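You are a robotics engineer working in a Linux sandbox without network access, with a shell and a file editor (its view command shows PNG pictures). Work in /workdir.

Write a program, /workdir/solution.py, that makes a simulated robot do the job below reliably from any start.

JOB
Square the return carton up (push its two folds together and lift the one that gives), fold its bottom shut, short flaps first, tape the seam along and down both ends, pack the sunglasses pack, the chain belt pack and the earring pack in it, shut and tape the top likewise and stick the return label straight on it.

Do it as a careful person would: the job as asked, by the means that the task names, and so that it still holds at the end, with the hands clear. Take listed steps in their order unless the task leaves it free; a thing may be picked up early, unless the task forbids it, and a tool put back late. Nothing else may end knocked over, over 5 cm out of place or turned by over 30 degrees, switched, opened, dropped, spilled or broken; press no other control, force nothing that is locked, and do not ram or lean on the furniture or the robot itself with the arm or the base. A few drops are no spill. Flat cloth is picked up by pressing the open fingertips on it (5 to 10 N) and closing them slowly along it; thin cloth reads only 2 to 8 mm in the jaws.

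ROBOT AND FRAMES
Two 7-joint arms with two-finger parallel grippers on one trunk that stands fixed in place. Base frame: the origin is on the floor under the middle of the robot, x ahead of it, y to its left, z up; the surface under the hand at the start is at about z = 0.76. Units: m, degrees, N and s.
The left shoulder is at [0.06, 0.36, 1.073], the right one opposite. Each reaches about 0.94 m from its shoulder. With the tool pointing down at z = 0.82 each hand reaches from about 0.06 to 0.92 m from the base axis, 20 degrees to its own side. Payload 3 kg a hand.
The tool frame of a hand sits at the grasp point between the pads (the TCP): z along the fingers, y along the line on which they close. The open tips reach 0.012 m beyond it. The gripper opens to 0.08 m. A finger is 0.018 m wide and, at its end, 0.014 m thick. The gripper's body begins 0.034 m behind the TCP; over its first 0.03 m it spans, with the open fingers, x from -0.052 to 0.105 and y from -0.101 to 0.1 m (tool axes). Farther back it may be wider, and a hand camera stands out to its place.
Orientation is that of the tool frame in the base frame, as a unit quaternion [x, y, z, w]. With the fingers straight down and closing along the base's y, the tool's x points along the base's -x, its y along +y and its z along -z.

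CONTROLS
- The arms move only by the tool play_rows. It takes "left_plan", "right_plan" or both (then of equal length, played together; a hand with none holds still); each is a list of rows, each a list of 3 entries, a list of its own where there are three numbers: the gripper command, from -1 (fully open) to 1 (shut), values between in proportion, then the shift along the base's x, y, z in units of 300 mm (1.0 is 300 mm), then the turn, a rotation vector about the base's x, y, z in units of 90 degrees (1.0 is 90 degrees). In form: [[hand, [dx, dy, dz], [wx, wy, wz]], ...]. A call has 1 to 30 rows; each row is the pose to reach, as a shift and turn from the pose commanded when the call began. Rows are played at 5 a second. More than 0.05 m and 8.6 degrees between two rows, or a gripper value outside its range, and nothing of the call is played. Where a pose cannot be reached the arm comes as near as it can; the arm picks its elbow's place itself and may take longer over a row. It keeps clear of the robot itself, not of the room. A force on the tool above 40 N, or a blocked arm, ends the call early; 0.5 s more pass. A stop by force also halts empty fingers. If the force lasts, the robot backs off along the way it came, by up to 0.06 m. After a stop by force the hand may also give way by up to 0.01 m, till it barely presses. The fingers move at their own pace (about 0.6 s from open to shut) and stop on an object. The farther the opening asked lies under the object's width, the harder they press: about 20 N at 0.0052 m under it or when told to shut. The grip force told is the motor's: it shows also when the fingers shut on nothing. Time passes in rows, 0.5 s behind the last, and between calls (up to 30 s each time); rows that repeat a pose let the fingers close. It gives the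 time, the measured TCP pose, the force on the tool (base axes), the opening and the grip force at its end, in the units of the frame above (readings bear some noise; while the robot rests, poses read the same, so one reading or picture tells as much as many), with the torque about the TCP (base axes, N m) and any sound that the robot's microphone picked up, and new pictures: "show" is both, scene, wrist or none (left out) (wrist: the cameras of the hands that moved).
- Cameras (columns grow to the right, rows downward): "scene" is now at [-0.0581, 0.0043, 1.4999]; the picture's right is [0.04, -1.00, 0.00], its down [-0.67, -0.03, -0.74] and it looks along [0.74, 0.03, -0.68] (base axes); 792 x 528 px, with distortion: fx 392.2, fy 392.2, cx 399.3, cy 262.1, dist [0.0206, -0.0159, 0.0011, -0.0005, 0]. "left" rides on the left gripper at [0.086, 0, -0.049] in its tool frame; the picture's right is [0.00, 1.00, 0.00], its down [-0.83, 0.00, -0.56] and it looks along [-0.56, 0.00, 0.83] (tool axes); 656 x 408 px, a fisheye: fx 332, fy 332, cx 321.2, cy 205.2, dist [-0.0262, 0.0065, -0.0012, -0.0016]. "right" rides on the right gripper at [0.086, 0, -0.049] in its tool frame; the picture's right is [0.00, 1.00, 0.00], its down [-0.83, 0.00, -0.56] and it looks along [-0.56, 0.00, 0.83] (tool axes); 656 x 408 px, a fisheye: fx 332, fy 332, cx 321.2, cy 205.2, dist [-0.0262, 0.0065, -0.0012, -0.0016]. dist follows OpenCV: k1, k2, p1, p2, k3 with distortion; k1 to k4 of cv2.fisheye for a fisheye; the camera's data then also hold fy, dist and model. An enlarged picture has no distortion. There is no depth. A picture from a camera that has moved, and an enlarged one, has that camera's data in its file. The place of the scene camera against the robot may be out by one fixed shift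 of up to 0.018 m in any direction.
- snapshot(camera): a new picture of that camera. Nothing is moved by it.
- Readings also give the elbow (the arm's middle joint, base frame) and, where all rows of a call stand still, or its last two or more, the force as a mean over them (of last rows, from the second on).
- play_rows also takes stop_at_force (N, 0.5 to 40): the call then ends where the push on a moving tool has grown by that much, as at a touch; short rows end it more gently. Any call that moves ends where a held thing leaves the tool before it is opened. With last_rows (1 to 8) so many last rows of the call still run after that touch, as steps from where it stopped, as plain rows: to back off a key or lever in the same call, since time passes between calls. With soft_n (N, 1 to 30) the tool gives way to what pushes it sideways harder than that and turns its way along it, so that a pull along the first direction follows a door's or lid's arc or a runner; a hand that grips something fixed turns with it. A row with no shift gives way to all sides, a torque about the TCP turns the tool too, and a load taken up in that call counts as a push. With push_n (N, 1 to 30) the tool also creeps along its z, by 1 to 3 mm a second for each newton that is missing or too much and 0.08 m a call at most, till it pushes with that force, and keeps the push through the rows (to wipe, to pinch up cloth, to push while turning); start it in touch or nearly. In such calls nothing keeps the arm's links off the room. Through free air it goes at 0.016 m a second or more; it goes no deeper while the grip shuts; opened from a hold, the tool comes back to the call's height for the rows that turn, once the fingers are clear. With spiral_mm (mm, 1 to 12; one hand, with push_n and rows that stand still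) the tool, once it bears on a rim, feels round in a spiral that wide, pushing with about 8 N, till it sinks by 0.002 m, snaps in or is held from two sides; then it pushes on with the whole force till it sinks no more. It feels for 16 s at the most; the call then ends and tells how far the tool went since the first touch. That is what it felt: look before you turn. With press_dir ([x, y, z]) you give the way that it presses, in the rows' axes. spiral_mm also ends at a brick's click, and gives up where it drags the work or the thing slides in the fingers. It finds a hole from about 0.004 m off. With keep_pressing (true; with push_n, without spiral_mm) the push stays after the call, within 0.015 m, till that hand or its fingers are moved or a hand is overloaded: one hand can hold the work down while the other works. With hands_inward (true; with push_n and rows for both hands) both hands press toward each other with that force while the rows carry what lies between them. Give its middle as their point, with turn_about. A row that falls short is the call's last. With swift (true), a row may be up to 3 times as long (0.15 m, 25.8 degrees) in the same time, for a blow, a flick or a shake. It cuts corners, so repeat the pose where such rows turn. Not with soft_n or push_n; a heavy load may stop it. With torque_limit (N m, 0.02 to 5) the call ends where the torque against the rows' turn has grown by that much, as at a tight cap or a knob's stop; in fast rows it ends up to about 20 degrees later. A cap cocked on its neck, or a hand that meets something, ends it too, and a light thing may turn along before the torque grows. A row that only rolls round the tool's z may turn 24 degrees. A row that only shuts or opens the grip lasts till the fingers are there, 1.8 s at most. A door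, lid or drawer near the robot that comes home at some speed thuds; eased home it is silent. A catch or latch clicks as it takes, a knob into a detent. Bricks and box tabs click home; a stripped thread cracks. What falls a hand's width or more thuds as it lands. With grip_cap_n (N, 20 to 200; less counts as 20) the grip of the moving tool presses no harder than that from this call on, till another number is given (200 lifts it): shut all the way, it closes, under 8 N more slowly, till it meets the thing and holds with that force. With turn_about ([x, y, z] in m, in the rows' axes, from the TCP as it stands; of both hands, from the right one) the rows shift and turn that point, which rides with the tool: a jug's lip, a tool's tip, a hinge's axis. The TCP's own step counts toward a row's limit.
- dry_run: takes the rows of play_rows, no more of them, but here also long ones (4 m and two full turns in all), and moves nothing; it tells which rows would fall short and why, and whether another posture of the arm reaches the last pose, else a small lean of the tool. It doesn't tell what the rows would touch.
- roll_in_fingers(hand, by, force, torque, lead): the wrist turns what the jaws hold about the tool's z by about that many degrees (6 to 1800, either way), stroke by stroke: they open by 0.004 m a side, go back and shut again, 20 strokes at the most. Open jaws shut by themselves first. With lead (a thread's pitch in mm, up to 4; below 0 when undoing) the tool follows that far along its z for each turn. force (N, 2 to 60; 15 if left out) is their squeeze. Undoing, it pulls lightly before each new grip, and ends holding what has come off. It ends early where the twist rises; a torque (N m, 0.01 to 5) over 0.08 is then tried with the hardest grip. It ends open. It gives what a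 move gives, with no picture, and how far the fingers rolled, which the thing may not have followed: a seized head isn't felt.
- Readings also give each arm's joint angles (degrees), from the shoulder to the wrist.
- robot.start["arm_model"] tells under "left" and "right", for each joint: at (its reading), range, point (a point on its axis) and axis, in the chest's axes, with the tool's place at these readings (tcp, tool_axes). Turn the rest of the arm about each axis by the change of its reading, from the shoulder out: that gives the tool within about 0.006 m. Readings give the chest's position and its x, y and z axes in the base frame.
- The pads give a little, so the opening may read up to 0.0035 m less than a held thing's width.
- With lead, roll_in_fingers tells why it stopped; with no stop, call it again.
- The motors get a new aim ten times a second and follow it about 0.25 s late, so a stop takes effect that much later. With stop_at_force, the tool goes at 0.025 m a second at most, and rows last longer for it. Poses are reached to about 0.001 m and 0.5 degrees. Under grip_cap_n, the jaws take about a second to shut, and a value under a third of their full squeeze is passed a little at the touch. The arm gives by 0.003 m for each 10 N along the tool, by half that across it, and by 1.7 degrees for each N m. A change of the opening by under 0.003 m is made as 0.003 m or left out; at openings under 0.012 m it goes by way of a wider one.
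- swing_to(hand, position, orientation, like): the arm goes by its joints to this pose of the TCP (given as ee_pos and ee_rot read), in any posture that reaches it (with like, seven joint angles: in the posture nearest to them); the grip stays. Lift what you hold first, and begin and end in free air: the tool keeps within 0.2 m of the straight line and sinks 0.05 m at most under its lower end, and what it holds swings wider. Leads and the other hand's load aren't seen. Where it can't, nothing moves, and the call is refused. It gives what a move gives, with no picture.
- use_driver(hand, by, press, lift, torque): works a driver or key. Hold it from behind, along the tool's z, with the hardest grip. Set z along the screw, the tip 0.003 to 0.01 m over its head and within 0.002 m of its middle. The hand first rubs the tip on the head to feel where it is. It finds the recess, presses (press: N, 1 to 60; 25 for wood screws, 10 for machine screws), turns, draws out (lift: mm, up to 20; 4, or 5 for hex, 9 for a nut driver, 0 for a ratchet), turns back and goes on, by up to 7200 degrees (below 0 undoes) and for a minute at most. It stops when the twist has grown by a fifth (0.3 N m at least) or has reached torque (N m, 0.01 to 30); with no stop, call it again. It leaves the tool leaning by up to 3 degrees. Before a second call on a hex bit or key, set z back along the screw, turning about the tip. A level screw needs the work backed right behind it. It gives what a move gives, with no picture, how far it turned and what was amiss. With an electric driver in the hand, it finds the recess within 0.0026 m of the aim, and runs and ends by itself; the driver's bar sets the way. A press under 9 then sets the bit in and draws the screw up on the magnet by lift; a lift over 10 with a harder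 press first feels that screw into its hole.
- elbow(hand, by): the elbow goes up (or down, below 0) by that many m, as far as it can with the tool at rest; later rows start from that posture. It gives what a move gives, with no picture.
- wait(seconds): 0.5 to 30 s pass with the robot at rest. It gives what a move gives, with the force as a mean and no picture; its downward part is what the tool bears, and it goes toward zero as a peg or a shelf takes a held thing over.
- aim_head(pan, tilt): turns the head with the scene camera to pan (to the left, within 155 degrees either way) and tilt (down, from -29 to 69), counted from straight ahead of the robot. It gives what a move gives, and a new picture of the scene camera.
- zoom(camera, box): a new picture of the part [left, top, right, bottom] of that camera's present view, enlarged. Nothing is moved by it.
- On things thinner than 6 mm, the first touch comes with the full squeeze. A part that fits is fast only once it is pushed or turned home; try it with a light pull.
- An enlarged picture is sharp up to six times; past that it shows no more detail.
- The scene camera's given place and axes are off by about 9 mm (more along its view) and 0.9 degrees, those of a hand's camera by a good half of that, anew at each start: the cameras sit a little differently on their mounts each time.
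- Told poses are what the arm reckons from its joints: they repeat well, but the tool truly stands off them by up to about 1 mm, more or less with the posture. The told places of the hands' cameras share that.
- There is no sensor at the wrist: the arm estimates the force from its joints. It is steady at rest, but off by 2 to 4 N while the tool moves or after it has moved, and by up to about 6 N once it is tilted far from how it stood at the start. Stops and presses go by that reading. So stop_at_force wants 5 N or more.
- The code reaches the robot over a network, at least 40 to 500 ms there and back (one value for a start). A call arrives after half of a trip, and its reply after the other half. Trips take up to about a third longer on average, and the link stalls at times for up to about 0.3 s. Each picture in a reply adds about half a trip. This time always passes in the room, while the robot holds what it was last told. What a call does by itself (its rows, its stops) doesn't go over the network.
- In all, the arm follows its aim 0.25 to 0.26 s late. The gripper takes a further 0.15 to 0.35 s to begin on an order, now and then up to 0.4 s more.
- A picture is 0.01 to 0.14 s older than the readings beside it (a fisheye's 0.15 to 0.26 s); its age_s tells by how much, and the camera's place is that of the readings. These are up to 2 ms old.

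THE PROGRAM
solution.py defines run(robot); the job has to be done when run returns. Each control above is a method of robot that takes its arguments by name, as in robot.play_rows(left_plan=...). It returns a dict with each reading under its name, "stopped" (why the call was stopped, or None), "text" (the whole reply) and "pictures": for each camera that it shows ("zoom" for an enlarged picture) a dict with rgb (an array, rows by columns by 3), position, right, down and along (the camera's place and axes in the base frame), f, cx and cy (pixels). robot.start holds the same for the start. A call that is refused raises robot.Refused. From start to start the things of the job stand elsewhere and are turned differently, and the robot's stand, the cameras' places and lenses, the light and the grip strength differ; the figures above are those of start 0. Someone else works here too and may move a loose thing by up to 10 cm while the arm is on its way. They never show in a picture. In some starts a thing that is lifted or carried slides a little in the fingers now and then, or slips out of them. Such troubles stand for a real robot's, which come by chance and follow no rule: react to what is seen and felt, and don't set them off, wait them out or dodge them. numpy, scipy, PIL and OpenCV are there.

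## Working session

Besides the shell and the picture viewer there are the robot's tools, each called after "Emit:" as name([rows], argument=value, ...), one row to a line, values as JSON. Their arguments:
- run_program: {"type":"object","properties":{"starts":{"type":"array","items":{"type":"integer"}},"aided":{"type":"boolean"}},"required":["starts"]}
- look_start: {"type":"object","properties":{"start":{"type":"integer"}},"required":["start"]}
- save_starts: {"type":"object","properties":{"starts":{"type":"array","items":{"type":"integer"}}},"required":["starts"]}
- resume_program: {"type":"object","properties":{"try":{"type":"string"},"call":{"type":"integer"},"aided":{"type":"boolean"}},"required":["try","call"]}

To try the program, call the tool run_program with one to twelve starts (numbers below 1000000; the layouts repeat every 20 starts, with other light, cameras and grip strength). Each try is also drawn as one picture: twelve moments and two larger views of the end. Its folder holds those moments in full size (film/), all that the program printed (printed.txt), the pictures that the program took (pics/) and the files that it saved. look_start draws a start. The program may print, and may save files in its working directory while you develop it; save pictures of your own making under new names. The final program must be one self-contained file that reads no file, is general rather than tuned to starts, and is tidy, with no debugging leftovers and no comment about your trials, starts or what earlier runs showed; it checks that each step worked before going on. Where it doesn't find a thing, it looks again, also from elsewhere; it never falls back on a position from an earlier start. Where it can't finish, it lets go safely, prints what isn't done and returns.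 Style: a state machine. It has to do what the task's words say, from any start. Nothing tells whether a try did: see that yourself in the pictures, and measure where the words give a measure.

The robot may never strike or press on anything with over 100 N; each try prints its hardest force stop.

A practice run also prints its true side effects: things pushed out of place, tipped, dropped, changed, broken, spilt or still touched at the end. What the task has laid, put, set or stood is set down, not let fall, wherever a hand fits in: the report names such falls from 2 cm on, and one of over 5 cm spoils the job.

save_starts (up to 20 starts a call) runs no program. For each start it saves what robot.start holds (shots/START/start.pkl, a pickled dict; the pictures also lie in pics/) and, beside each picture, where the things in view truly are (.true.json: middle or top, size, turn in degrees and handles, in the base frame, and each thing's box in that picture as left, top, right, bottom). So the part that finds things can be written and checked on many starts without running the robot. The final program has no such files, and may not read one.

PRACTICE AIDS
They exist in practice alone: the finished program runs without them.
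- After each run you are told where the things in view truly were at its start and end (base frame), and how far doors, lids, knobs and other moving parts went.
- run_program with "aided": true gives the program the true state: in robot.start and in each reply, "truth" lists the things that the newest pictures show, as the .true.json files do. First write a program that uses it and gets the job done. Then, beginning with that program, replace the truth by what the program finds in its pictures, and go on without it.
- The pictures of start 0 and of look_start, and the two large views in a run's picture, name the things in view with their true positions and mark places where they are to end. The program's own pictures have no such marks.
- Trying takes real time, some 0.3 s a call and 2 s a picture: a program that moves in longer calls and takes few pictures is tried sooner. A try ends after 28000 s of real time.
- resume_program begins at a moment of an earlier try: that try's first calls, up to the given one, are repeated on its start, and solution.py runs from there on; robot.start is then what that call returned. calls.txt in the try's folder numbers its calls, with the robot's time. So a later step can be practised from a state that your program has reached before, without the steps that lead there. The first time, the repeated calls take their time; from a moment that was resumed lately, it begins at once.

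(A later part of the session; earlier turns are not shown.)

```bash
cd /workdir; cat src/e_view.py src/f_shapes.py src/g_eyes.py
```

```text
class View:
    """One picture, its camera, and the parts of the robot that stand in its way."""

    TONES = np.array([[0.33, 2, 1], [0.33, -2, 1], [0.33, 0, -2]], "f4")

    def __init__(self, picture, camera, arms, error):
        self.camera, self.picture, self.error, self.table = camera, picture, error, None
        self.mount = np.eye(3) if camera == "scene" else arms.pose(camera).R
        self.tones = np.log(cv2.GaussianBlur(picture["rgb"].astype("f4"), (0, 0), 0.7) + 15) @ self.TONES
        self.ridges, self.blocks, self.balls = {}, [], []
        for h in SIDES:
            hand, half, chain = arms.pose(h), arms.opening(h) / 2, arms.chains[h]
            self.blocks += [block([-0.024, -0.106, -0.12], [0.024, 0.106, -0.031], hand),
                            *(block([-0.013, s * (half - 0.002), -0.04], [0.013, s * (half + 0.03), 0.014], hand) for s in (1, -1))]
            links = np.c_[chain.balls(arms.joints(h)[None])[0], chain.RADII + 0.006][1:11]
            self.balls += [*links, *(links[1:] + links[:-1]) / 2]
            if h != camera:
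                self.blocks.append(block([-0.056, -0.022, -0.092], [0.117, 0.022, -0.046], hand))

    @property
    def eye(self):
        return self.picture["position"] + self.mount @ self.error[:3]

    def project(self, points, change=0.0):
        """The pixels of points; with a change, as if the camera's error were so much larger."""
        picture, error = self.picture, self.error + change
        sides = np.array([picture["right"], picture["down"], picture["along"]]).T
        c = (points - (picture["position"] + self.mount @ error[:3])) @ (Rot.from_rotvec(self.mount @ error[3:]).as_matrix() @ sides)
        if self.camera == "scene":
            scale = 1 / np.maximum(c[..., 2], 0.01)
        else:
            radius = np.hypot(c[..., 0], c[..., 1]) + 1e-9
            angle = np.minimum(np.arctan2(radius, c[..., 2]), 1.5)
            scale = angle * np.polyval([*picture["dist"][::-1], 1], angle * angle) / radius
        return picture["f"] * c[..., :2] * scale[..., None] + [picture["cx"], picture["cy"]]

    def scale(self, points):
        """Pixels to the metre at these points."""
        return self.picture["f"] / np.linalg.norm(points - self.eye, axis=-1)

    def across(self, points, tangents):
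        along = self.project(points + 0.001 * tangents) - self.project(points)
        return along[:, ::-1] * [1, -1] / (np.linalg.norm(along, axis=1, keepdims=True) + 1e-9)

    def shows(self, points, blocks):
        """Which points lie in the picture, hidden neither by the robot nor by one of the blocks."""
        pixels, size, eye = self.project(points), np.array(self.tones.shape[1::-1]), self.eye
        good = ((pixels > 4) & (pixels < size - 5)).all(1)
        if self.camera != "scene":
            good &= np.linalg.norm(pixels - size / 2, axis=1) < 0.97 * self.picture["f"]
        rays, balls = points[good] - eye, np.array(self.balls) - [*eye, 0]
        share = np.clip(rays @ balls[:, :3].T / (rays * rays).sum(1, keepdims=True), 0, 1)
        hidden = (np.linalg.norm(share[..., None] * rays[:, None] - balls[:, :3], axis=2) < balls[:, 3]).any(1)
        inverse = np.linalg.inv([*self.blocks, *blocks])
        start, steps = (inverse @ [*eye, 1])[:, None, :3], rays @ inverse[:, :3, :3].transpose(0, 2, 1) + 1e-9
        half = np.maximum(1 - 0.0004 * np.linalg.norm(inverse[:, None, :3, :3], axis=3), 0.1) / np.abs(steps)
        enter, leave = (-start / steps - half).max(2), (-start / steps + half).min(2)
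        good[good] = ~hidden & ~((enter < leave) & (enter < 0.999) & (enter > 0)).any(0)
        return good

    def read(self, pixels):
        return cv2.remap(self.tones, pixels.astype("f4").reshape(len(pixels), -1, 2), None, cv2.INTER_LINEAR,
                         borderMode=cv2.BORDER_REPLICATE).reshape(*pixels.shape[:-1], 3)

    def seek(self, pixels, normals, slack):
        """How far across each edge point the likeliest edge of the picture lies, and how sure that is (0 to 1)."""
        reach = min(40, math.ceil(2.5 * slack.max()) + 2)
        offsets = np.arange(-reach, reach + 1.0)
        lines = pixels[:, None] + offsets[:, None] * normals[:, None]
        profile = np.mean([self.read(lines + k * normals[:, None, ::-1] * [1, -1]) for k in (-3, -1.5, 0, 1.5, 3)], 0)
        slope = np.linalg.norm(profile[:, 2:] - profile[:, :-2], axis=2)
        before, here, after = slope[:, :-2], slope[:, 1:-1], slope[:, 2:]
        places = offsets[2:-2] + np.clip(0.5 * (before - after) / np.minimum(before - 2 * here + after, -1e-6), -0.5, 0.5)
        worth = (here >= np.maximum(before, after)) * here ** 2 / (here ** 2 + 0.13 ** 2) * np.exp(-0.5 * (places / slack[:, None]) ** 2)
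        best = np.arange(len(pixels)), worth.argmax(1)
        return places[best], worth[best]

    def ridge(self, slack):
        """For each of eight directions, a map of how strong the edges across it are within so many pixels."""
        size = 2 * round(slack) + 1
        if not self.ridges:
            smooth = cv2.GaussianBlur(self.tones, (0, 0), 1.0)
            gx, gy = (cv2.Sobel(smooth, -1, *d) / 4 for d in ((1, 0), (0, 1)))
            xx, xy, yy = (cv2.blur((a * b).sum(2), (3, 3)) for a, b in ((gx, gx), (gx, gy), (gy, gy)))
            power = np.maximum([(xx - yy) * cos(a) + 2 * xy * sin(a) - 0.4 * (xx + yy) for a in range(0, 360, 45)], 0)
            self.ridges[1] = (255 * power / (power + 0.006)).astype("u1")
        if size not in self.ridges:
            self.ridges[size] = np.array([cv2.blur(cv2.dilate(r, np.ones((size, size))), (size, size)) for r in self.ridges[1]])
        return self.ridges[size]

    def edginess(self, points, tangents, pixels, slack):
        """How much the picture shows edges that run like these, at the given pixels."""
        ridges, normals = self.ridge(slack * np.median(self.scale(points))), self.across(points, tangents)
        u, v = np.moveaxis(np.clip(pixels + 0.5, 0, np.array(ridges.shape[:0:-1]) - 1).astype(int), -1, 0)
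        return ridges[np.round(np.arctan2(normals[:, 1], normals[:, 0]) * 8 / math.pi).astype(int) % 8, v, u] / 255

    def likeness(self, pixels, paints):
        """How well the pixels fit paints."""
        tones, spreads = np.array([PAINTS[paint] for paint in paints]).transpose(1, 0, 2)
        return np.exp(-(((self.read(pixels) - self.table - tones) / spreads) ** 2).sum(-1) ** 1.5 / 8)


class Shape:
    """A thing made of blocks and discs. Its values are x, y and yaw in its base, and then those that its parts depend on."""

    def __init__(self, parts, values, spreads, base, attitude=Pose(0 * Z)):
        self.parts, self.base, self.attitude = parts, base, attitude
        self.values, self.spreads = np.array(values, float), np.array(spreads, float)
        self.guess = self.values.copy()
        edges, spots = [], []
        for k, (frame, paint, disc) in enumerate(parts(*self.values[3:])):
            half = np.linalg.norm(frame[:3, :3], axis=0)
            if disc:
                edges += [(k, *heading(a) + Z, *heading(a + 90)) for a in np.linspace(0, 360, round(half[0] * 700) + 1)[1:]]
                spots += [(k, paint, *way) for a in range(0, 360, 30) for way in (0.85 * heading(a) + Z, heading(a)) if paint]
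                continue
            for axis, a, b in itertools.product(range(3), (-1, 1), (-1, 1)):
                count = round(2.2 * math.sqrt(half[axis] / 0.005)) * (half[axis] > 0.004)
                edges += [(k, *np.roll([s, a, b], axis), *np.roll(X, axis)) for s in np.linspace(-1, 1, count + 2)[1:-1]]
                if paint and np.delete(half, axis).min() > 0.004:
                    spots += [(k, paint, *np.roll([a, 0.7 * b, s], axis)) for s in (-0.7, 0, 0.7)]
        self.edges, self.paints = np.array(edges), np.array([s[1] for s in spots])
        self.spots = np.array([[s[0], *s[2:]] for s in spots]).reshape(-1, 4)

    @property
    def pose(self):
        return self.base * placed(*self.values[:3], 0) * self.attitude

    def frames(self, change=0.0):
        values = self.values + change
        return matrix(self.base * placed(*values[:3], 0) * self.attitude) @ [part[0] for part in self.parts(*values[3:])]

    def blocks(self):
        discs = [part[2] for part in self.parts(*self.values[3:])]
        return [frame * ([0.75, 0.75, 1, 1] if disc else 1) for frame, disc in zip(self.frames(), discs)]

    def points(self, marks, change=0.0):
        frames = self.frames(change)[marks[:, 0].astype(int)]
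        return (frames[:, :3, :3] @ marks[:, 1:4, None])[..., 0] + frames[:, :3, 3]

    def outline(self):
        """Points on the edges, and the directions of the edges there."""
        points = self.points(self.edges)
        along = self.points(np.c_[self.edges[:, 0], self.edges[:, 1:4] + self.edges[:, 4:]]) - points
        return points, along / np.linalg.norm(along, axis=1, keepdims=True)

    def moved(self, values):
        other = copy.copy(self)
        other.values, other.guess = (np.r_[values, self.values[len(values):]] for _ in range(2))
        return other

    def worth(self, views, blocks, slack, shifts=np.zeros((1, 2))):
        """How well edges and paints fit (each 0 to 1) when the shape is moved by each of the shifts."""
        total, count = np.zeros((2, len(shifts))), np.full((2, 1), 20.0)
        (points, tangents), spots, solid = self.outline(), self.points(self.spots), [*blocks, *self.blocks()]
        shifts = (shifts @ self.base.R.T[:2])[:, None]
        for view in views:
            for kind, marks in enumerate((points, spots)):
                seen = np.flatnonzero(view.shows(marks, solid))
                seen = seen[::1 + len(seen) * len(shifts) // 60000]
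                if len(seen):
                    pixels = view.project(marks[seen] + shifts)
                    found = view.likeness(pixels, self.paints[seen]) if kind else view.edginess(points[seen], tangents[seen], pixels, slack)
                    total[kind] += found.sum(1)
                    count[kind] += len(seen)
        return total / count

    def sought(self, views, blocks, middles, turns, step):
        """The shape at its few likeliest places in the squares round the middles, turned by one of the turns."""
        shifts = np.array(list(itertools.product(np.arange(-TILE / 2, TILE / 2, step), repeat=2)))
        trials = [self.moved([*middle, self.values[2] + a]) for middle in middles for a in turns]
        places = np.concatenate([trial.values[:3] + shifts @ np.eye(2, 3) for trial in trials])
        worth = np.concatenate([trial.worth(views, blocks, 0.7 * step, shifts).prod(0) for trial in trials])
        best = []
        for _ in range(3 + len(middles) // 3):
            best.append(self.moved(places[worth.argmax()]))
            worth[(np.abs(places - best[-1].values[:3]) < (0.012, 0.012, 14)).all(1)] = -1
        return best


def fit(shapes, views, blocks, slacks, calibrate=False):
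    """Moves shapes, and with calibrate the cameras too, till their edges lie on those in the pictures.
    Gives how sure the edges are on the whole."""
    cameras = {view.camera: view.error for view in views if calibrate}
    unknowns = [*((s.values, s.guess, s.spreads) for s in shapes), *((e, 0 * e, MOUNTS[c]) for c, e in cameras.items())]
    ends = np.cumsum([0] + [len(u[0]) for u in unknowns])
    spreads = np.concatenate([u[2] for u in unknowns])
    for slack in slacks:
        normal, pull = np.eye(ends[-1]), np.concatenate([(guess - values) / spread for values, guess, spread in unknowns])
        solid, sureness = [*blocks, *(b for shape in shapes for b in shape.blocks())], []
        for k, shape in enumerate(shapes):
            points, tangents = shape.outline()
            nudged = np.array([shape.points(shape.edges, 0.01 * change) for change in np.diag(shape.spreads)])
            for view in views:
                good = view.shows(points, solid)
                if good.sum() < 4:
                    continue
                pixels, normals, scale = view.project(points[good]), view.across(points[good], tangents[good]), view.scale(points[good])
                offsets, worth = view.seek(pixels, normals, np.hypot(0.7, slack * scale))
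                J = np.zeros((ends[-1], good.sum()))
                J[ends[k]:ends[k + 1]] = 100 * ((view.project(nudged[:, good]) - pixels) * normals).sum(2)
                if calibrate:
                    first = ends[len(shapes) + list(cameras).index(view.camera)]
                    J[first:first + 6] = [100 * ((view.project(points[good], 0.01 * change) - pixels) * normals).sum(1)
                                          for change in np.diag(MOUNTS[view.camera])]
                weights = worth / (1 + (0.0015 * scale) ** 2 + (0.5 * slack * scale) ** 2)
                normal += (J * weights) @ J.T
                pull += J @ (weights * offsets)
                sureness += list(worth)
        step = spreads * np.linalg.solve(normal, pull)
        for (values, _, _), first, last in zip(unknowns, ends, ends[1:]):
            values += step[first:last]
    return sum(sureness) / (len(sureness) + 20)


def best(candidates, views, blocks):
    """Fits each candidate; gives how well the best one fits by its edges and paints (0 to 1), and that one."""
    def fitted(shape, slacks):
        shape = shape.moved(shape.values)
        edges = fit([shape], views, blocks, slacks)
        return math.sqrt(edges * shape.worth(views, blocks, 0.001)[1, 0]), shape

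    found = max((fitted(shape, (0.006, 0.004, 0.002, 0.001)) for shape in candidates), key=lambda f: f[0])
    return max(found, fitted(found[1], (0.004, 0.003, 0.002, 0.0015, 0.001)), key=lambda f: f[0])


# Paints: brightness, redness and yellowness against the table's, and how widely each varies.
PAINTS = {"card": ((-0.15, 0.16, 0.37), (0.7, 0.1, 0.18)), "paper": ((0.3, -0.25, -0.4), (0.35, 0.13, 0.25)),
          "feeder": ((-0.7, -0.2, -0.45), (0.5, 0.13, 0.2)), "handle": ((-0.5, -0.58, -1.0), (0.5, 0.3, 0.45)),
          "tape": ((0.05, 0.33, 0.9), (0.4, 0.18, 0.4)), "sunglasses": ((-1.0, -0.08, -0.2), (0.5, 0.11, 0.18)),
          "chain belt": ((-0.45, 0.95, 0.95), (0.5, 0.28, 0.4)), "earring": ((-0.1, 0.32, -0.14), (0.45, 0.15, 0.16))}
# How well a shape has to fit: where it was expected, as the best of a thorough search, and elsewhere at one look.
FAIR, GOOD, SURE = 0.25, 0.33, 0.41
TILE = 0.23
MOUNTS = {"scene": np.array([0.015] * 3 + [0.016] * 3), **dict.fromkeys(SIDES, np.array([0.005] * 3 + [0.009] * 3))}


def flat_parts():
    parts = []
    for start, end, low, high, short in ((-0.19, -0.03, 0.0052, 0.0108, 1), (-0.03, 0.19, 0.011, 0.011, 0),
                                         (-0.19, 0.03, 0.00175, 0.00175, 0), (0.03, 0.19, 0.0022, 0.0078, 1)):
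        sheet = Pose([(start + end) / 2, 0, (low + high) / 2], turn(Y, -math.degrees((high - low) / (end - start))))
        half, crease = (end - start) / 2, WALL / 2 - CARD * short
        parts.append((block([-half, -crease, -CARD / 2], [half, crease, CARD / 2], sheet), "card", False))
        parts += [(block([SLOT - half, s * crease, -CARD / 2], [half - SLOT, s * (crease + FLAP), CARD / 2], sheet), "card", False)
                  for s in (1, -1)]
    return parts


def carton_parts(rim, skew, *angles):
    """Walls and upper flaps; skew shifts the long walls against each other, and the angles go by the order of OUTS."""
    parts, shear = [], matrix(Pose(0 * Z, np.eye(3) + np.outer(X, Y) * sin(skew)))
    for out, angle in zip(OUTS, angles):
        flap = Flap(out, rim)
        half, wall = flap.span / 2, Pose(flap.hinge, axes(Z, out))
        parts += [block([-CARD / 2, -half - CARD / 2, -rim + CARD * 2 * (not flap.long)], [CARD / 2, half + CARD / 2, 0], wall),
                  flap.leaf(angle)]
    return [(shear @ part, "card", False) for part in parts]


def pack_parts(name, size):
    return [(block(np.multiply(size, [-0.5, -0.5, 0]), np.multiply(size, [0.5, 0.5, 1])), name, False)]


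def paper_parts():
    return [(block([-LABEL[0] / 2, -LABEL[1] / 2, -0.0002], [LABEL[0] / 2, LABEL[1] / 2, 0]), "paper", False)]


def label_parts():
    return [*paper_parts(), (block([-0.024, -0.0587, -FEEDER], [0.082, 0.0587, -0.0008]), "feeder", False)]


def gun_parts():
    def disc(middle, radius, top):
        return block(middle - [radius, radius, 0.024], middle + [radius, radius, top])

    return [(block([-0.152, -0.0275, -0.012], [-0.024, -0.007, 0.0147]), "handle", False),
            (disc(ROLL, 0.0542, 0.0252), "tape", True), (disc(ROLL, 0.0364, 0.0256), None, True),
            (disc(ROLLER, 0.0114, 0.0273), None, True)]


class Eyes:
    """Finds the things by fitting their shapes into the pictures of all three cameras."""

    TABLETOP = np.array(list(itertools.product(np.linspace(0.45, 0.8, 20), np.linspace(-0.65, 0.4, 55), [TABLE])))
    TILES = np.array(list(itertools.product(0.42 + TILE * np.arange(3), -0.68 + TILE * np.arange(6))))

    def __init__(self, arms):
        self.arms, self.scene = arms, arms.robot.start["pictures"]["scene"]
        self.errors, self.tables = {camera: np.zeros(6) for camera in MOUNTS}, {}
        self.at, self.sizes = {}, dict(PACKS)
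        self.rim, self.skew, self.angles = RIM["bottom"], 0.0, np.zeros(4)

    def glance(self, *hands):
        return [self.view(self.arms.call("snapshot", camera=h)["pictures"][h], h) for h in hands]

    def take(self, middle, half, hands=SIDES):
        """New pictures: that of the scene camera, enlarged to so far round the middle, and those of the hands."""
        scene = self.scene
        *sideways, depth = np.array([scene["right"], scene["down"], scene["along"]]) @ (middle - scene["position"])
        corners = (sideways + np.outer([-half, half], [1, 0.75])) * scene["f"] / depth + [scene["cx"], scene["cy"]]
        box = np.clip(corners, 0, scene["rgb"].shape[1::-1]).astype(int).ravel().tolist()
        return [self.view(self.arms.call("zoom", camera="scene", box=box)["pictures"]["zoom"], "scene"), *self.glance(*hands)]

    def view(self, picture, camera):
        view = View(picture, camera, self.arms, self.errors[camera])
        bare = self.TABLETOP[view.shows(self.TABLETOP, self.blocks())]
        if len(bare) > 120 or camera not in self.tables:
            self.tables[camera] = np.median(view.read(view.project(bare)), 0)
        view.table = self.tables[camera]
        return view

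    def shape(self, name, pose=None):
        """The shape of a thing as it was last known, or at a pose."""
        pose = pose or self.at[name]
        values, spreads = [*pose.p[:2], pose.yaw], [0.01, 0.01, 6]
        if name == "carton":
            parts, closing = functools.partial(carton_parts, self.rim), self.angles[2:].min()
            values += [self.skew, *self.angles]
            spreads += [2, *(0.01 if closing > fixed else 5 for fixed in (20, 20, 80, 80))]
        elif name in PACKS:
            parts = functools.partial(pack_parts, name, self.sizes[name])
        else:
            parts = {"flat carton": flat_parts, "gun": gun_parts, "label": label_parts}[name]
        return Shape(parts, values, spreads, Pose(Z * pose.p[2]), Pose(0 * Z, turn(Z, -pose.yaw) @ pose.R))

    def blocks(self, *but):
        return [part for name in self.at if name not in but for part in self.shape(name).blocks()]

    def accept(self, name, shape):
        self.at[name] = shape.pose
        if name == "carton":
            self.skew, self.angles = shape.values[3], shape.values[4:]

    def nearby(self, name, views):
        """How well a thing fits at the best place near its last one, and its shape there."""
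        shape, blocks = self.shape(name), self.blocks(name)
        turns = np.linspace(-13.5, 13.5, 7) if "carton" in name else range(-48, 49, 8)
        return best([shape, *shape.sought(views, blocks, [shape.values[:2]], turns, 0.005)], views, blocks)

    def locate(self, name, views, flaps=()):
        """Finds a thing near its last place, and these flaps of the carton at any angle. Gives how well it fits, or 0."""
        merit, shape = self.nearby(name, views)
        if flaps:
            was = self.angles
            self.angles = np.array([self.flap(k, shape, views) if k in flaps else was[k] for k in range(4)], float)
            if self.angles[2:].min() > 20:
                self.angles[:2] = SHUT
            merit, shape = self.nearby(name, views)
        if merit < (FAIR if shape.pose.near(self.at[name], 0.02, 8) else SURE):
            return 0
        self.accept(name, shape)
        return merit

    def look(self, name, flaps=()):
        middle = self.at[name].p + Z * self.rim * 0.7 * (name == "carton")
        return self.locate(name, self.take(middle, 0.26 if "carton" in name else 0.21), flaps)

    def flap(self, k, carton, views):
        """The angle at which a flap fits best."""
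        blocks = [*self.blocks("carton"), *carton.blocks()[::2], *(carton.blocks()[1::2][j] for j in range(4) if j // 2 != k // 2)]
        leaf = Shape(lambda angle: [(Flap(OUTS[k], self.rim).leaf(angle), "card", False)], [0] * 4, [1] * 4, carton.pose)
        return max(range(-75, 91, 3), key=lambda angle: leaf.moved([0, 0, 0, angle]).worth(views, blocks, 0.002)[0, 0]
                   + 0.06 * (abs(angle - self.angles[k]) < 12))

    def anywhere(self, name, views, rest, turns):
        """How well a thing fits at the best place on the whole table, lying like rest but for one of the turns, and its shape there."""
        blocks = self.blocks(name)
        return best(self.shape(name, rest.shifted(Z * TABLE)).sought(views, blocks, self.TILES, turns, 0.008), views, blocks)

    def recover(self, name, views):
        """Searches the whole table for a thing that may have fallen on any of its sides. True if it is found."""
        found = []
        for size in itertools.permutations(PACKS[name]) if name in PACKS else [None]:
            if size and size[0] < size[1]:
                continue
            self.sizes[name] = size
            for rest in GUN_RESTS if name == "gun" else [Pose(self.at[name].p * Z - Z * TABLE)]:
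                found.append((*self.anywhere(name, views, rest, range(0, 180 if size or name == "carton" else 360, 10)), size))
        merit, shape, self.sizes[name] = max(found, key=lambda f: f[0])
        if merit > GOOD:
            self.accept(name, shape)
        return merit > GOOD

    def calibrate(self, views):
        """Fits the errors of the cameras' mounts together with the places of all things known."""
        shapes = {name: self.shape(name) for name in self.at}
        things = list(shapes.values())
        fit(things, [view for view in views if view.camera != "scene"], [], (0.008, 0.006, 0.004, 0.003, 0.002, 0.002), True)
        for scene in (view for view in views if view.camera == "scene"):
            scene.error += self.offset(scene, things)
            fit(things, views, [], (0.006, 0.004, 0.003, 0.002, 0.0015, 0.001, 0.001, 0.001), True)
        self.at.update({name: shape.pose for name, shape in shapes.items()})

    def offset(self, scene, things):
        """Roughly how the scene camera has to be shifted and rolled to show the things where they are."""
        points, tangents = map(np.concatenate, zip(*(thing.outline() for thing in things)))
        seen, found = scene.shows(points, self.blocks()), []
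        along = unit(points.mean(0) - scene.eye)
        shifts = np.array(list(itertools.product(np.arange(-0.072, 0.073, 0.004), repeat=2))) @ axes(along, Y).T[:2]
        for depth, roll in itertools.product(np.linspace(-0.06, 0.06, 9), np.linspace(-0.042, 0.042, 7)):
            change = np.r_[depth * along, roll * along]
            worth = scene.edginess(points[seen], tangents[seen], scene.project(points[seen] - shifts[:, None], change), 0.003).sum(1)
            found.append((worth.max(), change + np.r_[shifts[worth.argmax()], 0, 0, 0]))
        return max(found, key=lambda f: f[0])[1]

    def in_hand(self):
        """Whether the tape gun lies in the right hand as it was gripped."""
        jaws = Pose(0 * Z, axes(Y, X))
        gun = Shape(gun_parts, [0, 0, 0], [0.006, 0.006, 4], self.arms.pose("right") * jaws, jaws.inv() * GUN_GRIP.inv())
        merit, gun = best([gun], self.take(gun.pose * (ROLLER / 2), 0.16, ["right"]), self.blocks("gun"))
        return merit > FAIR and np.linalg.norm(gun.values[:2]) < 0.011 and abs(gun.values[2]) < 7

    def taped(self, spots, views):
        """For each spot of the carton's seam, whether its colour differs from that of the card beside it."""
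        points = self.at["carton"] * (np.array(spots)[:, None, None] + np.multiply.outer([[0.014, 0.034], [-0.014, -0.034]], Y))
        contrasts = []
        for view in views:
            seen = view.shows(points.reshape(-1, 3), self.blocks()).reshape(-1, 2, 2).all(2)
            change = np.diff(view.read(view.project(points))[..., 1:], axis=2)[:, :, 0]
            contrasts.append(np.linalg.norm(change, axis=2) * seen)
        return np.max(contrasts, 0).min(1) > 0.14

    def inside(self, name, views):
        """At which end of the carton a pack's paint shows (1 left, 0 middle, -1 right); None if too little of it does."""
        grid = np.array(list(itertools.product(np.arange(-0.1, 0.101, 0.004), np.arange(-0.072, 0.073, 0.004), [0.035])))
        points = self.at["carton"] * grid
        painted = max((view.shows(points, self.shape("carton").blocks()) & (view.likeness(view.project(points)[:, None], [name])[:, 0] > 0.4)
                       for view in views), key=np.sum)
        if painted.sum() * 0.004 ** 2 > 0.25 * PACKS[name][0] * PACKS[name][1]:
            return int(np.clip(round(np.median(grid[painted, 0]) / 0.07), -1, 1))

    def paper(self, place, views):
        """The label's x, y and yaw in the frame of the place where it is expected; None if it doesn't lie flat near there."""
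        shape, blocks = Shape(paper_parts, [0, 0, 0], [0.01, 0.01, 6], place), self.blocks("label", "carton")
        merit, shape = best([shape, *shape.sought(views, blocks, [(0, 0)], (-16, -8, 0, 8, 16), 0.005)], views, blocks)
        return shape.values if merit > GOOD else None
```

```bash
cd /workdir; ls dev; cat dev/shots.py; cat dev/mk.sh
```

```text
base.py
brief.sh
cal.pkl
cam.py
chain.py
data.py
dbg.py
devrun.py
devrun_old.py
e1.py
e10.py
e11.py
e12.py
e13.py
e14.py
e15.py
e2.py
e3.py
e4.py
e5.py
e6.py
e7.py
e8.py
e9.py
ex.py
fake.py
kin.py
last.sh
lib0.py
lifts.py
log.sh
mk.sh
mont.py
off.py
part.py
per.py
replay.py
shots.py
strips.py
study1.py
study10.py
study11.py
study12.py
study13.py
study14.py
study15.py
study16.py
study17.py
study18.py
study19.py
study2.py
study20.py
study21.py
study3.py
study4.py
study5.py
study6.py
study7.py
study8.py
study9.py
sub.py
t_looks.py
t_survey.py
truth.py
truth_eyes.py
"""views of a dev run by call number"""
import sys,os,glob,pickle,json
import numpy as np, PIL.Image
exec(compile(''.join(open('/workdir/src/'+f).read() for f in sorted(os.listdir('/workdir/src'))),'/tmp/all.py','exec'))
def undump(path):
    class U(pickle.Unpickler):
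        def persistent_load(self, pid):
            if pid[0] == 'Carried': return Carried(*pid[1])
            o = object.__new__(Pose); o.__dict__.update(pid[1]); return o
    return U(open(path, 'rb')).load()
def files(run):
    d=f'/workdir/runs/{run}'; sh=sorted(int(f.split('_')[-1][:-4]) for f in glob.glob(d+'/shot_*.pkl'))
    ps=sorted((f for f in glob.glob(d+'/pics/*.png') if not os.path.basename(f).startswith('000')),key=lambda f:int(os.path.basename(f).split('_')[0]))
    return dict(zip(sh[::-1],ps[::-1]))
class Rb:
    Refused=RuntimeError
def job_at(run,call):
    """job in the last state before the call"""
    d=f'/workdir/runs/{run}'; n=max(k for k in (int(f.split('_')[-1][:-4]) for f in glob.glob(d+'/state_*.pkl')) if k<=call)
    state,j,a,e,s0=undump(f'{d}/state_{n}.pkl'); F=files(run); R=Rb(); R.start={**pickle.load(open(f'{d}/shot_{min(F):03d}.pkl','rb'))[0],**s0}
    job=Job(R); job.__dict__.update(j); job.arms.__dict__.update(a); job.eyes.__dict__.update(e); job.at=job.eyes.at; job.run=run; job.F=F
    return job
def views(job,*calls):
    out=[]
    for c in calls:
        last,pics=pickle.load(open(f'/workdir/runs/{job.run}/shot_{c:03d}.pkl','rb')); job.arms.last=last
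        cam,p=next(iter(pics.items())); p['rgb']=np.array(PIL.Image.open(job.F[c]).convert('RGB'))
        out.append(job.eyes.view(p,'scene' if cam=='zoom' else cam)); out[-1].truth=last.get('truth')
    return out
def draw(V,shapes,blocks,path,w=520,spots=True):
    ims=[]
    for v in V:
        im=v.picture['rgb'].copy()
        for s in shapes:
            solid=[*blocks,*s.blocks()]; pts=s.outline()[0]
            for u in v.project(pts[v.shows(pts,solid)]): cv2.circle(im,tuple(int(round(k)) for k in u),1,(0,255,0),-1)
            if spots and len(s.spots):
                pts=s.points(s.spots); g=v.shows(pts,solid)
                if g.any():
                    px=v.project(pts[g]); L=v.likeness(px[None],s.paints[g])[0]
                    for u,l in zip(px,L): cv2.circle(im,tuple(int(round(k)) for k in u),2,(0,0,255) if l>.5 else (255,0,255),-1)
        ims.append(cv2.resize(im,(w,int(w*.68)),interpolation=cv2.INTER_AREA))
    while len(ims)%3 and len(ims)>3: ims.append(ims[0]*0)
    PIL.Image.fromarray(np.concatenate([np.concatenate(ims[k:k+3],1) for k in range(0,len(ims),3)])).save(path)
#!/bin/bash
# mk.sh RESUME_PKL STOP [START] [extra.py]
cd /workdir
{ cat src/*.py dev/devrun.py
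echo "RESUME='$1'; STOP='$2'; START='$3'"; [ -n "$4" ] && cat $4; } > solution.py
python3 -m py_compile solution.py
```

```bash
cd /workdir; ls runs | tail -14; for r in runs/063_*; do echo $r $(ls $r/pics | wc -l) $(ls $r/shot_* | wc -l); done; cat dev/devrun.py; cat dev/brief.sh dev/log.sh dev/off.py; df -h /workdir | tail -1
```

```text
061_start25
062_start21
062_start28
062_start40
063_start41
063_start42
063_start43
063_start44
063_start45
063_start46
063_start47
063_start49
063_start52
063_start55
runs/063_start41 646 320
runs/063_start42 848 421
runs/063_start43 386 190
runs/063_start44 412 203
runs/063_start45 638 316
runs/063_start46 424 209
runs/063_start47 490 242
runs/063_start49 560 277
runs/063_start52 524 259
runs/063_start55 494 244


import pickle, time as _time, traceback
_T0 = _time.time()
_LOG = open('log.txt', 'w', buffering=1); _print = print; _JOINTS = open('joints.txt', 'w', buffering=1)
def print(*a, **k):
    k.pop('file', None); _print(*a, file=_LOG, **k)
    if str(a[0]).startswith(('Trouble', 'Not done')): _print(*(str(x)[:110] for x in a))
TRUTH, NEW, HOOK = {}, {}, {}
def short(T):
    d = {k.replace(' flap','').replace('bottom','b').replace('top','t').replace(' wall','W').replace('left','L').replace('right','R').replace('front','F').replace('back','B').replace(' ',''): t['now'] for k, t in T.items() if 'now' in t}
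    return ' '.join(f'{k}={d[k]:.0f}' for k in sorted(d) if abs(d[k]) > 2.5 and k not in ('BW', 'RW') and (k == 'LW' or k[1] == JOB.end[0]))
def versus(name, pose):
    key = {'flat carton': 'return carton', 'carton': 'return carton', 'gun': 'blue tape gun', 'label': 'return label'}.get(name, name + ' pack')
    if key not in NEW: return ''
    c = NEW[key]; P = np.array(c['centre']); yaw = c['yaw'] + 90 * (name in PACKS or name == 'label'); extra = f" tilt {c['tilt']}" * bool(c['tilt'] and name != 'carton')
    if name == 'flat carton': P = P + 0.08 * heading(yaw)
    if name == 'carton':
        s = 1 if heading(yaw + 90) @ (pose.p - P) > 0 else -1
        P = P + 0.08175 * heading(yaw + s * TRUTH.get('left wall', {'now': 90})['now']); extra = ' ' + short(NEW)
    return f"err {np.round((pose.p - P)[:2] * 1000, 1)} {wrap(pose.yaw - yaw, 180):.1f}{extra}"
class Counted:
    def __init__(self, robot, n): self.r, self.n, self.start, self.Refused = robot, n, robot.start, robot.Refused
    def __getattr__(self, k):
        def f(**kw):
            self.n += 1
            try: r = getattr(self.r, k)(**kw)
            except self.Refused as e: self.n -= 1; print('   refused', k, str(e)[:80]); raise
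            if k in ('play_rows', 'swing_to'): NEW.clear()
            new = {t['name'].replace('return carton ', ''): t for t in r.get('truth') or []}
            if k in ('zoom', 'snapshot'): NEW.update(new); TRUTH.update(new)
            if 'time' in r: _print(self.n, k, r['time'], *(f"| {h[0]} {np.round(r[h + '_ee_pos'], 3)} F{r[h + '_ft_force']} o{r[h + '_opening'] * 1000:.1f}/{r[h + '_gripper_force']:.0f} q{r[h + '_joint angles']}" for h in SIDES), r.get('heard') or '', file=_JOINTS)
            if r.get('stopped'): print('   ! stopped', self.n, k, str(r['stopped'])[:150])
            if k in ('zoom', 'snapshot'): pickle.dump(({a: b for a, b in {**JOB.arms.last, **r}.items() if a not in ('pictures', 'text')}, {c: {a: b for a, b in p.items() if a != 'rgb'} for c, p in r['pictures'].items()}), open(f'shot_{self.n:03d}.pkl', 'wb'))
            return r
        return f
def spy(cls, name, say):
    old = getattr(cls, name)
    def new(self, *a, **k):
        was = dict(JOB.at); t = _time.process_time(); r = old(self, *a, **k)
        print(f'    {JOB.arms.robot.n} {name}', say(self, r, was, *a), *[f'cpu {_time.process_time() - t:.0f}'] * (_time.process_time() - t > 5)); return r
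    setattr(cls, name, new)
_nearby = Eyes.nearby
def nearby(self, name, views):
    self.seen = _nearby(self, name, views); return self.seen
Eyes.nearby = nearby
def say_locate(E, r, was, name, *a):
    m, s = E.__dict__.pop('seen'); p = s.pose
    return (f"{name} {m:.2f}{'' if r else ' NO'} {np.round(p.p[:2], 3)} {p.yaw:.0f} off {np.round((p.p - was[name].p)[:2] * 1000)} {wrap(p.yaw - was[name].yaw):.0f} "
            + (f'{np.round(s.values[3:]).astype(int)} ' if name == 'carton' else '') + versus(name, p))
spy(Eyes, 'locate', say_locate)
spy(Eyes, 'anywhere', lambda E, r, was, name, *a: f"{name} {r[0]:.2f} {np.round(r[1].pose.p, 3)} {r[1].pose.yaw:.0f} {versus(name, r[1].pose)}")
spy(Eyes, 'calibrate', lambda E, r, was, *a: ' '.join(f'{n[:4]} {versus(n, p)}' for n, p in E.at.items()))
for _n in ('in_hand', 'taped', 'inside', 'paper', 'recover'): spy(Eyes, _n, lambda E, r, was, *a: f"{np.round(r * 1, 4) if r is not None else r} {E.__dict__.pop('said', '')}")
_best = best
def best(*a):
    r = _best(*a); JOB.eyes.said = f'{r[0]:.2f} {np.round(r[1].values[:3], 3)}'; return r
def dump(job, state, n):
    d = {k: v for k, v in job.__dict__.items() if k not in ('arms', 'eyes')}
    a = {k: job.arms.__dict__[k] for k in ('aim', 'load', 'obstacles')}
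    e = {k: v for k, v in job.eyes.__dict__.items() if k not in ('arms', 'scene', 'seen')}
    class P(pickle.Pickler):
        def persistent_id(self, o): return ('Pose', o.__dict__) if isinstance(o, Pose) else ('Carried', tuple(o)) if isinstance(o, Carried) else None
    with open(f'state_{n}.pkl', 'wb') as f: P(f).dump((state, d, a, e, job.arms.robot.start0))
def undump(path):
    class U(pickle.Unpickler):
        def persistent_load(self, pid):
            if pid[0] == 'Carried': return Carried(*pid[1])
            o = object.__new__(Pose); o.__dict__.update(pid[1]); return o
    return U(open(path, 'rb')).load()
STATES = 'survey review give_up make_room square check_square align turn_round flip check_flip fold_short fold_long spread hold_shut run_gun check_gun fetch_gun check_tape pack peel stick smooth check_label'.split()
def logged(state):
    old = getattr(Job, state)
    def new(job):
        R = job.arms.robot
        if FIRST: return FIRST.pop()
        print(f"== {state} call {R.n} t={job.arms.last['time']} rt={_time.time() - _T0:.0f}"); dump(job, state, R.n)
        if state in STOP.split() and R.n > R.n0: return None
        try: return HOOK.get(state, old)(job)
        except (Trouble, R.Refused) as e: print('   at', '>'.join(f'{f.name}:{f.lineno}' for f in traceback.extract_tb(e.__traceback__)[1:5])); raise
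        except Exception as e: traceback.print_exc(limit=-4, file=_LOG); _print('FAILED in', state, repr(e)[:150])
    setattr(Job, state, new)
for _n in STATES: logged(_n)
_run, _init, FIRST = run, Job.__init__, []
def run(robot):
    n, saved = 0, None
    if RESUME:
        state, *saved, start0 = undump(RESUME); n = int(RESUME.split('_')[-1][:-4]); FIRST.append(START or state)
    else:
        scene = robot.start['pictures']['scene']
        start0 = {**{k: robot.start[k] for k in ('arm_model', 'chest position')}, 'pictures': {'scene': {**scene, 'rgb': np.zeros((*scene['rgb'].shape[:2], 0))}}}
    R = Counted(robot, n); R.n0 = n; R.start0 = start0; R.start = {**robot.start, **start0}
    def init(job, robot):
        global JOB
        JOB = job; _init(job, robot)
        if saved:
            job.__dict__.update(saved[0]); job.arms.__dict__.update(saved[1]); job.eyes.__dict__.update(saved[2]); job.at = job.eyes.at
    Job.__init__ = init
    _run(R)
    print('== END', JOB.todo, f"call {R.n} t={JOB.arms.last['time']} rt={_time.time() - _T0:.0f}")
#!/bin/bash
# brief.sh RUNPREFIX: troubles, weak fits and state sequence
for d in /workdir/runs/$1*; do echo "## $(basename $d) $(tail -1 $d/log.txt | cut -c1-150)"
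grep "^==" $d/log.txt | awk '{print $2}' | sed 's/check_gun//; s/check_square//; s/check_flip//; s/check_tape//; s/hold_shut/h/; s/run_gun/G/; s/turn_round/t/; s/fold_long/fl/; s/fold_short/fs/; s/make_room/mr/; s/spread/sp/; s/check_label/cl/' | grep . | tr '\n' ' '; echo
grep -v "^==" $d/log.txt | sed 's/^ *//' | python3 -c "
import sys,re
for l in sys.stdin:
    m=re.match(r'\d+ (locate|anywhere) .*? (0\.\d\d)',l); e=re.search(r'err \[ *(\S+) +(\S+?) *\] (\S+)',l); o=re.search(r'off \[ *(\S+) +(\S+?) *\] (\S+)',l)
    if m and float(m[2])>=${2:-0.38} and not (e and (max(abs(float(e[1])),abs(float(e[2])))>3.5 or abs(float(e[3]))>2.5)) and not (o and (max(abs(float(o[1])),abs(float(o[2])))>12 or abs(float(o[3]))>14)) and 'tilt' not in l: continue
    if re.match(r'\d+ (calibrate|in_hand 1 0\.[3-9]|taped \[1 1 1 1 1 (0 0|1 1)\]|inside -?\d)',l) or l.startswith('refused swing_to it found no way'): continue
    print('  ',l.rstrip()[:135])
" | head -${3:-25}; done
#!/bin/bash
cut -c1-${2:-170} /workdir/runs/$1/log.txt
"""offline job from a state pickle on the kinematic fake"""
import sys,os,pickle
sys.path.insert(0,'/workdir/dev')
import fake
from fake import *
def undump(path):
    class U(pickle.Unpickler):
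        def persistent_load(self, pid):
            if pid[0] == 'Carried': return Carried(*pid[1])
            o = object.__new__(Pose); o.__dict__.update(pid[1]); return o
    return U(open(path, 'rb')).load()
def job_at(path,n):
    fake.N=n; R=Fake(n%20); job=fake.JOB=Job(R)
    state,d,a,e,s0=undump(path)
    job.__dict__.update(d); job.arms.obstacles=a['obstacles']; job.eyes.__dict__.update(e); job.at=job.eyes.at
    return job,R
/dev/vda        252G  3.4G   78G   5% /
```

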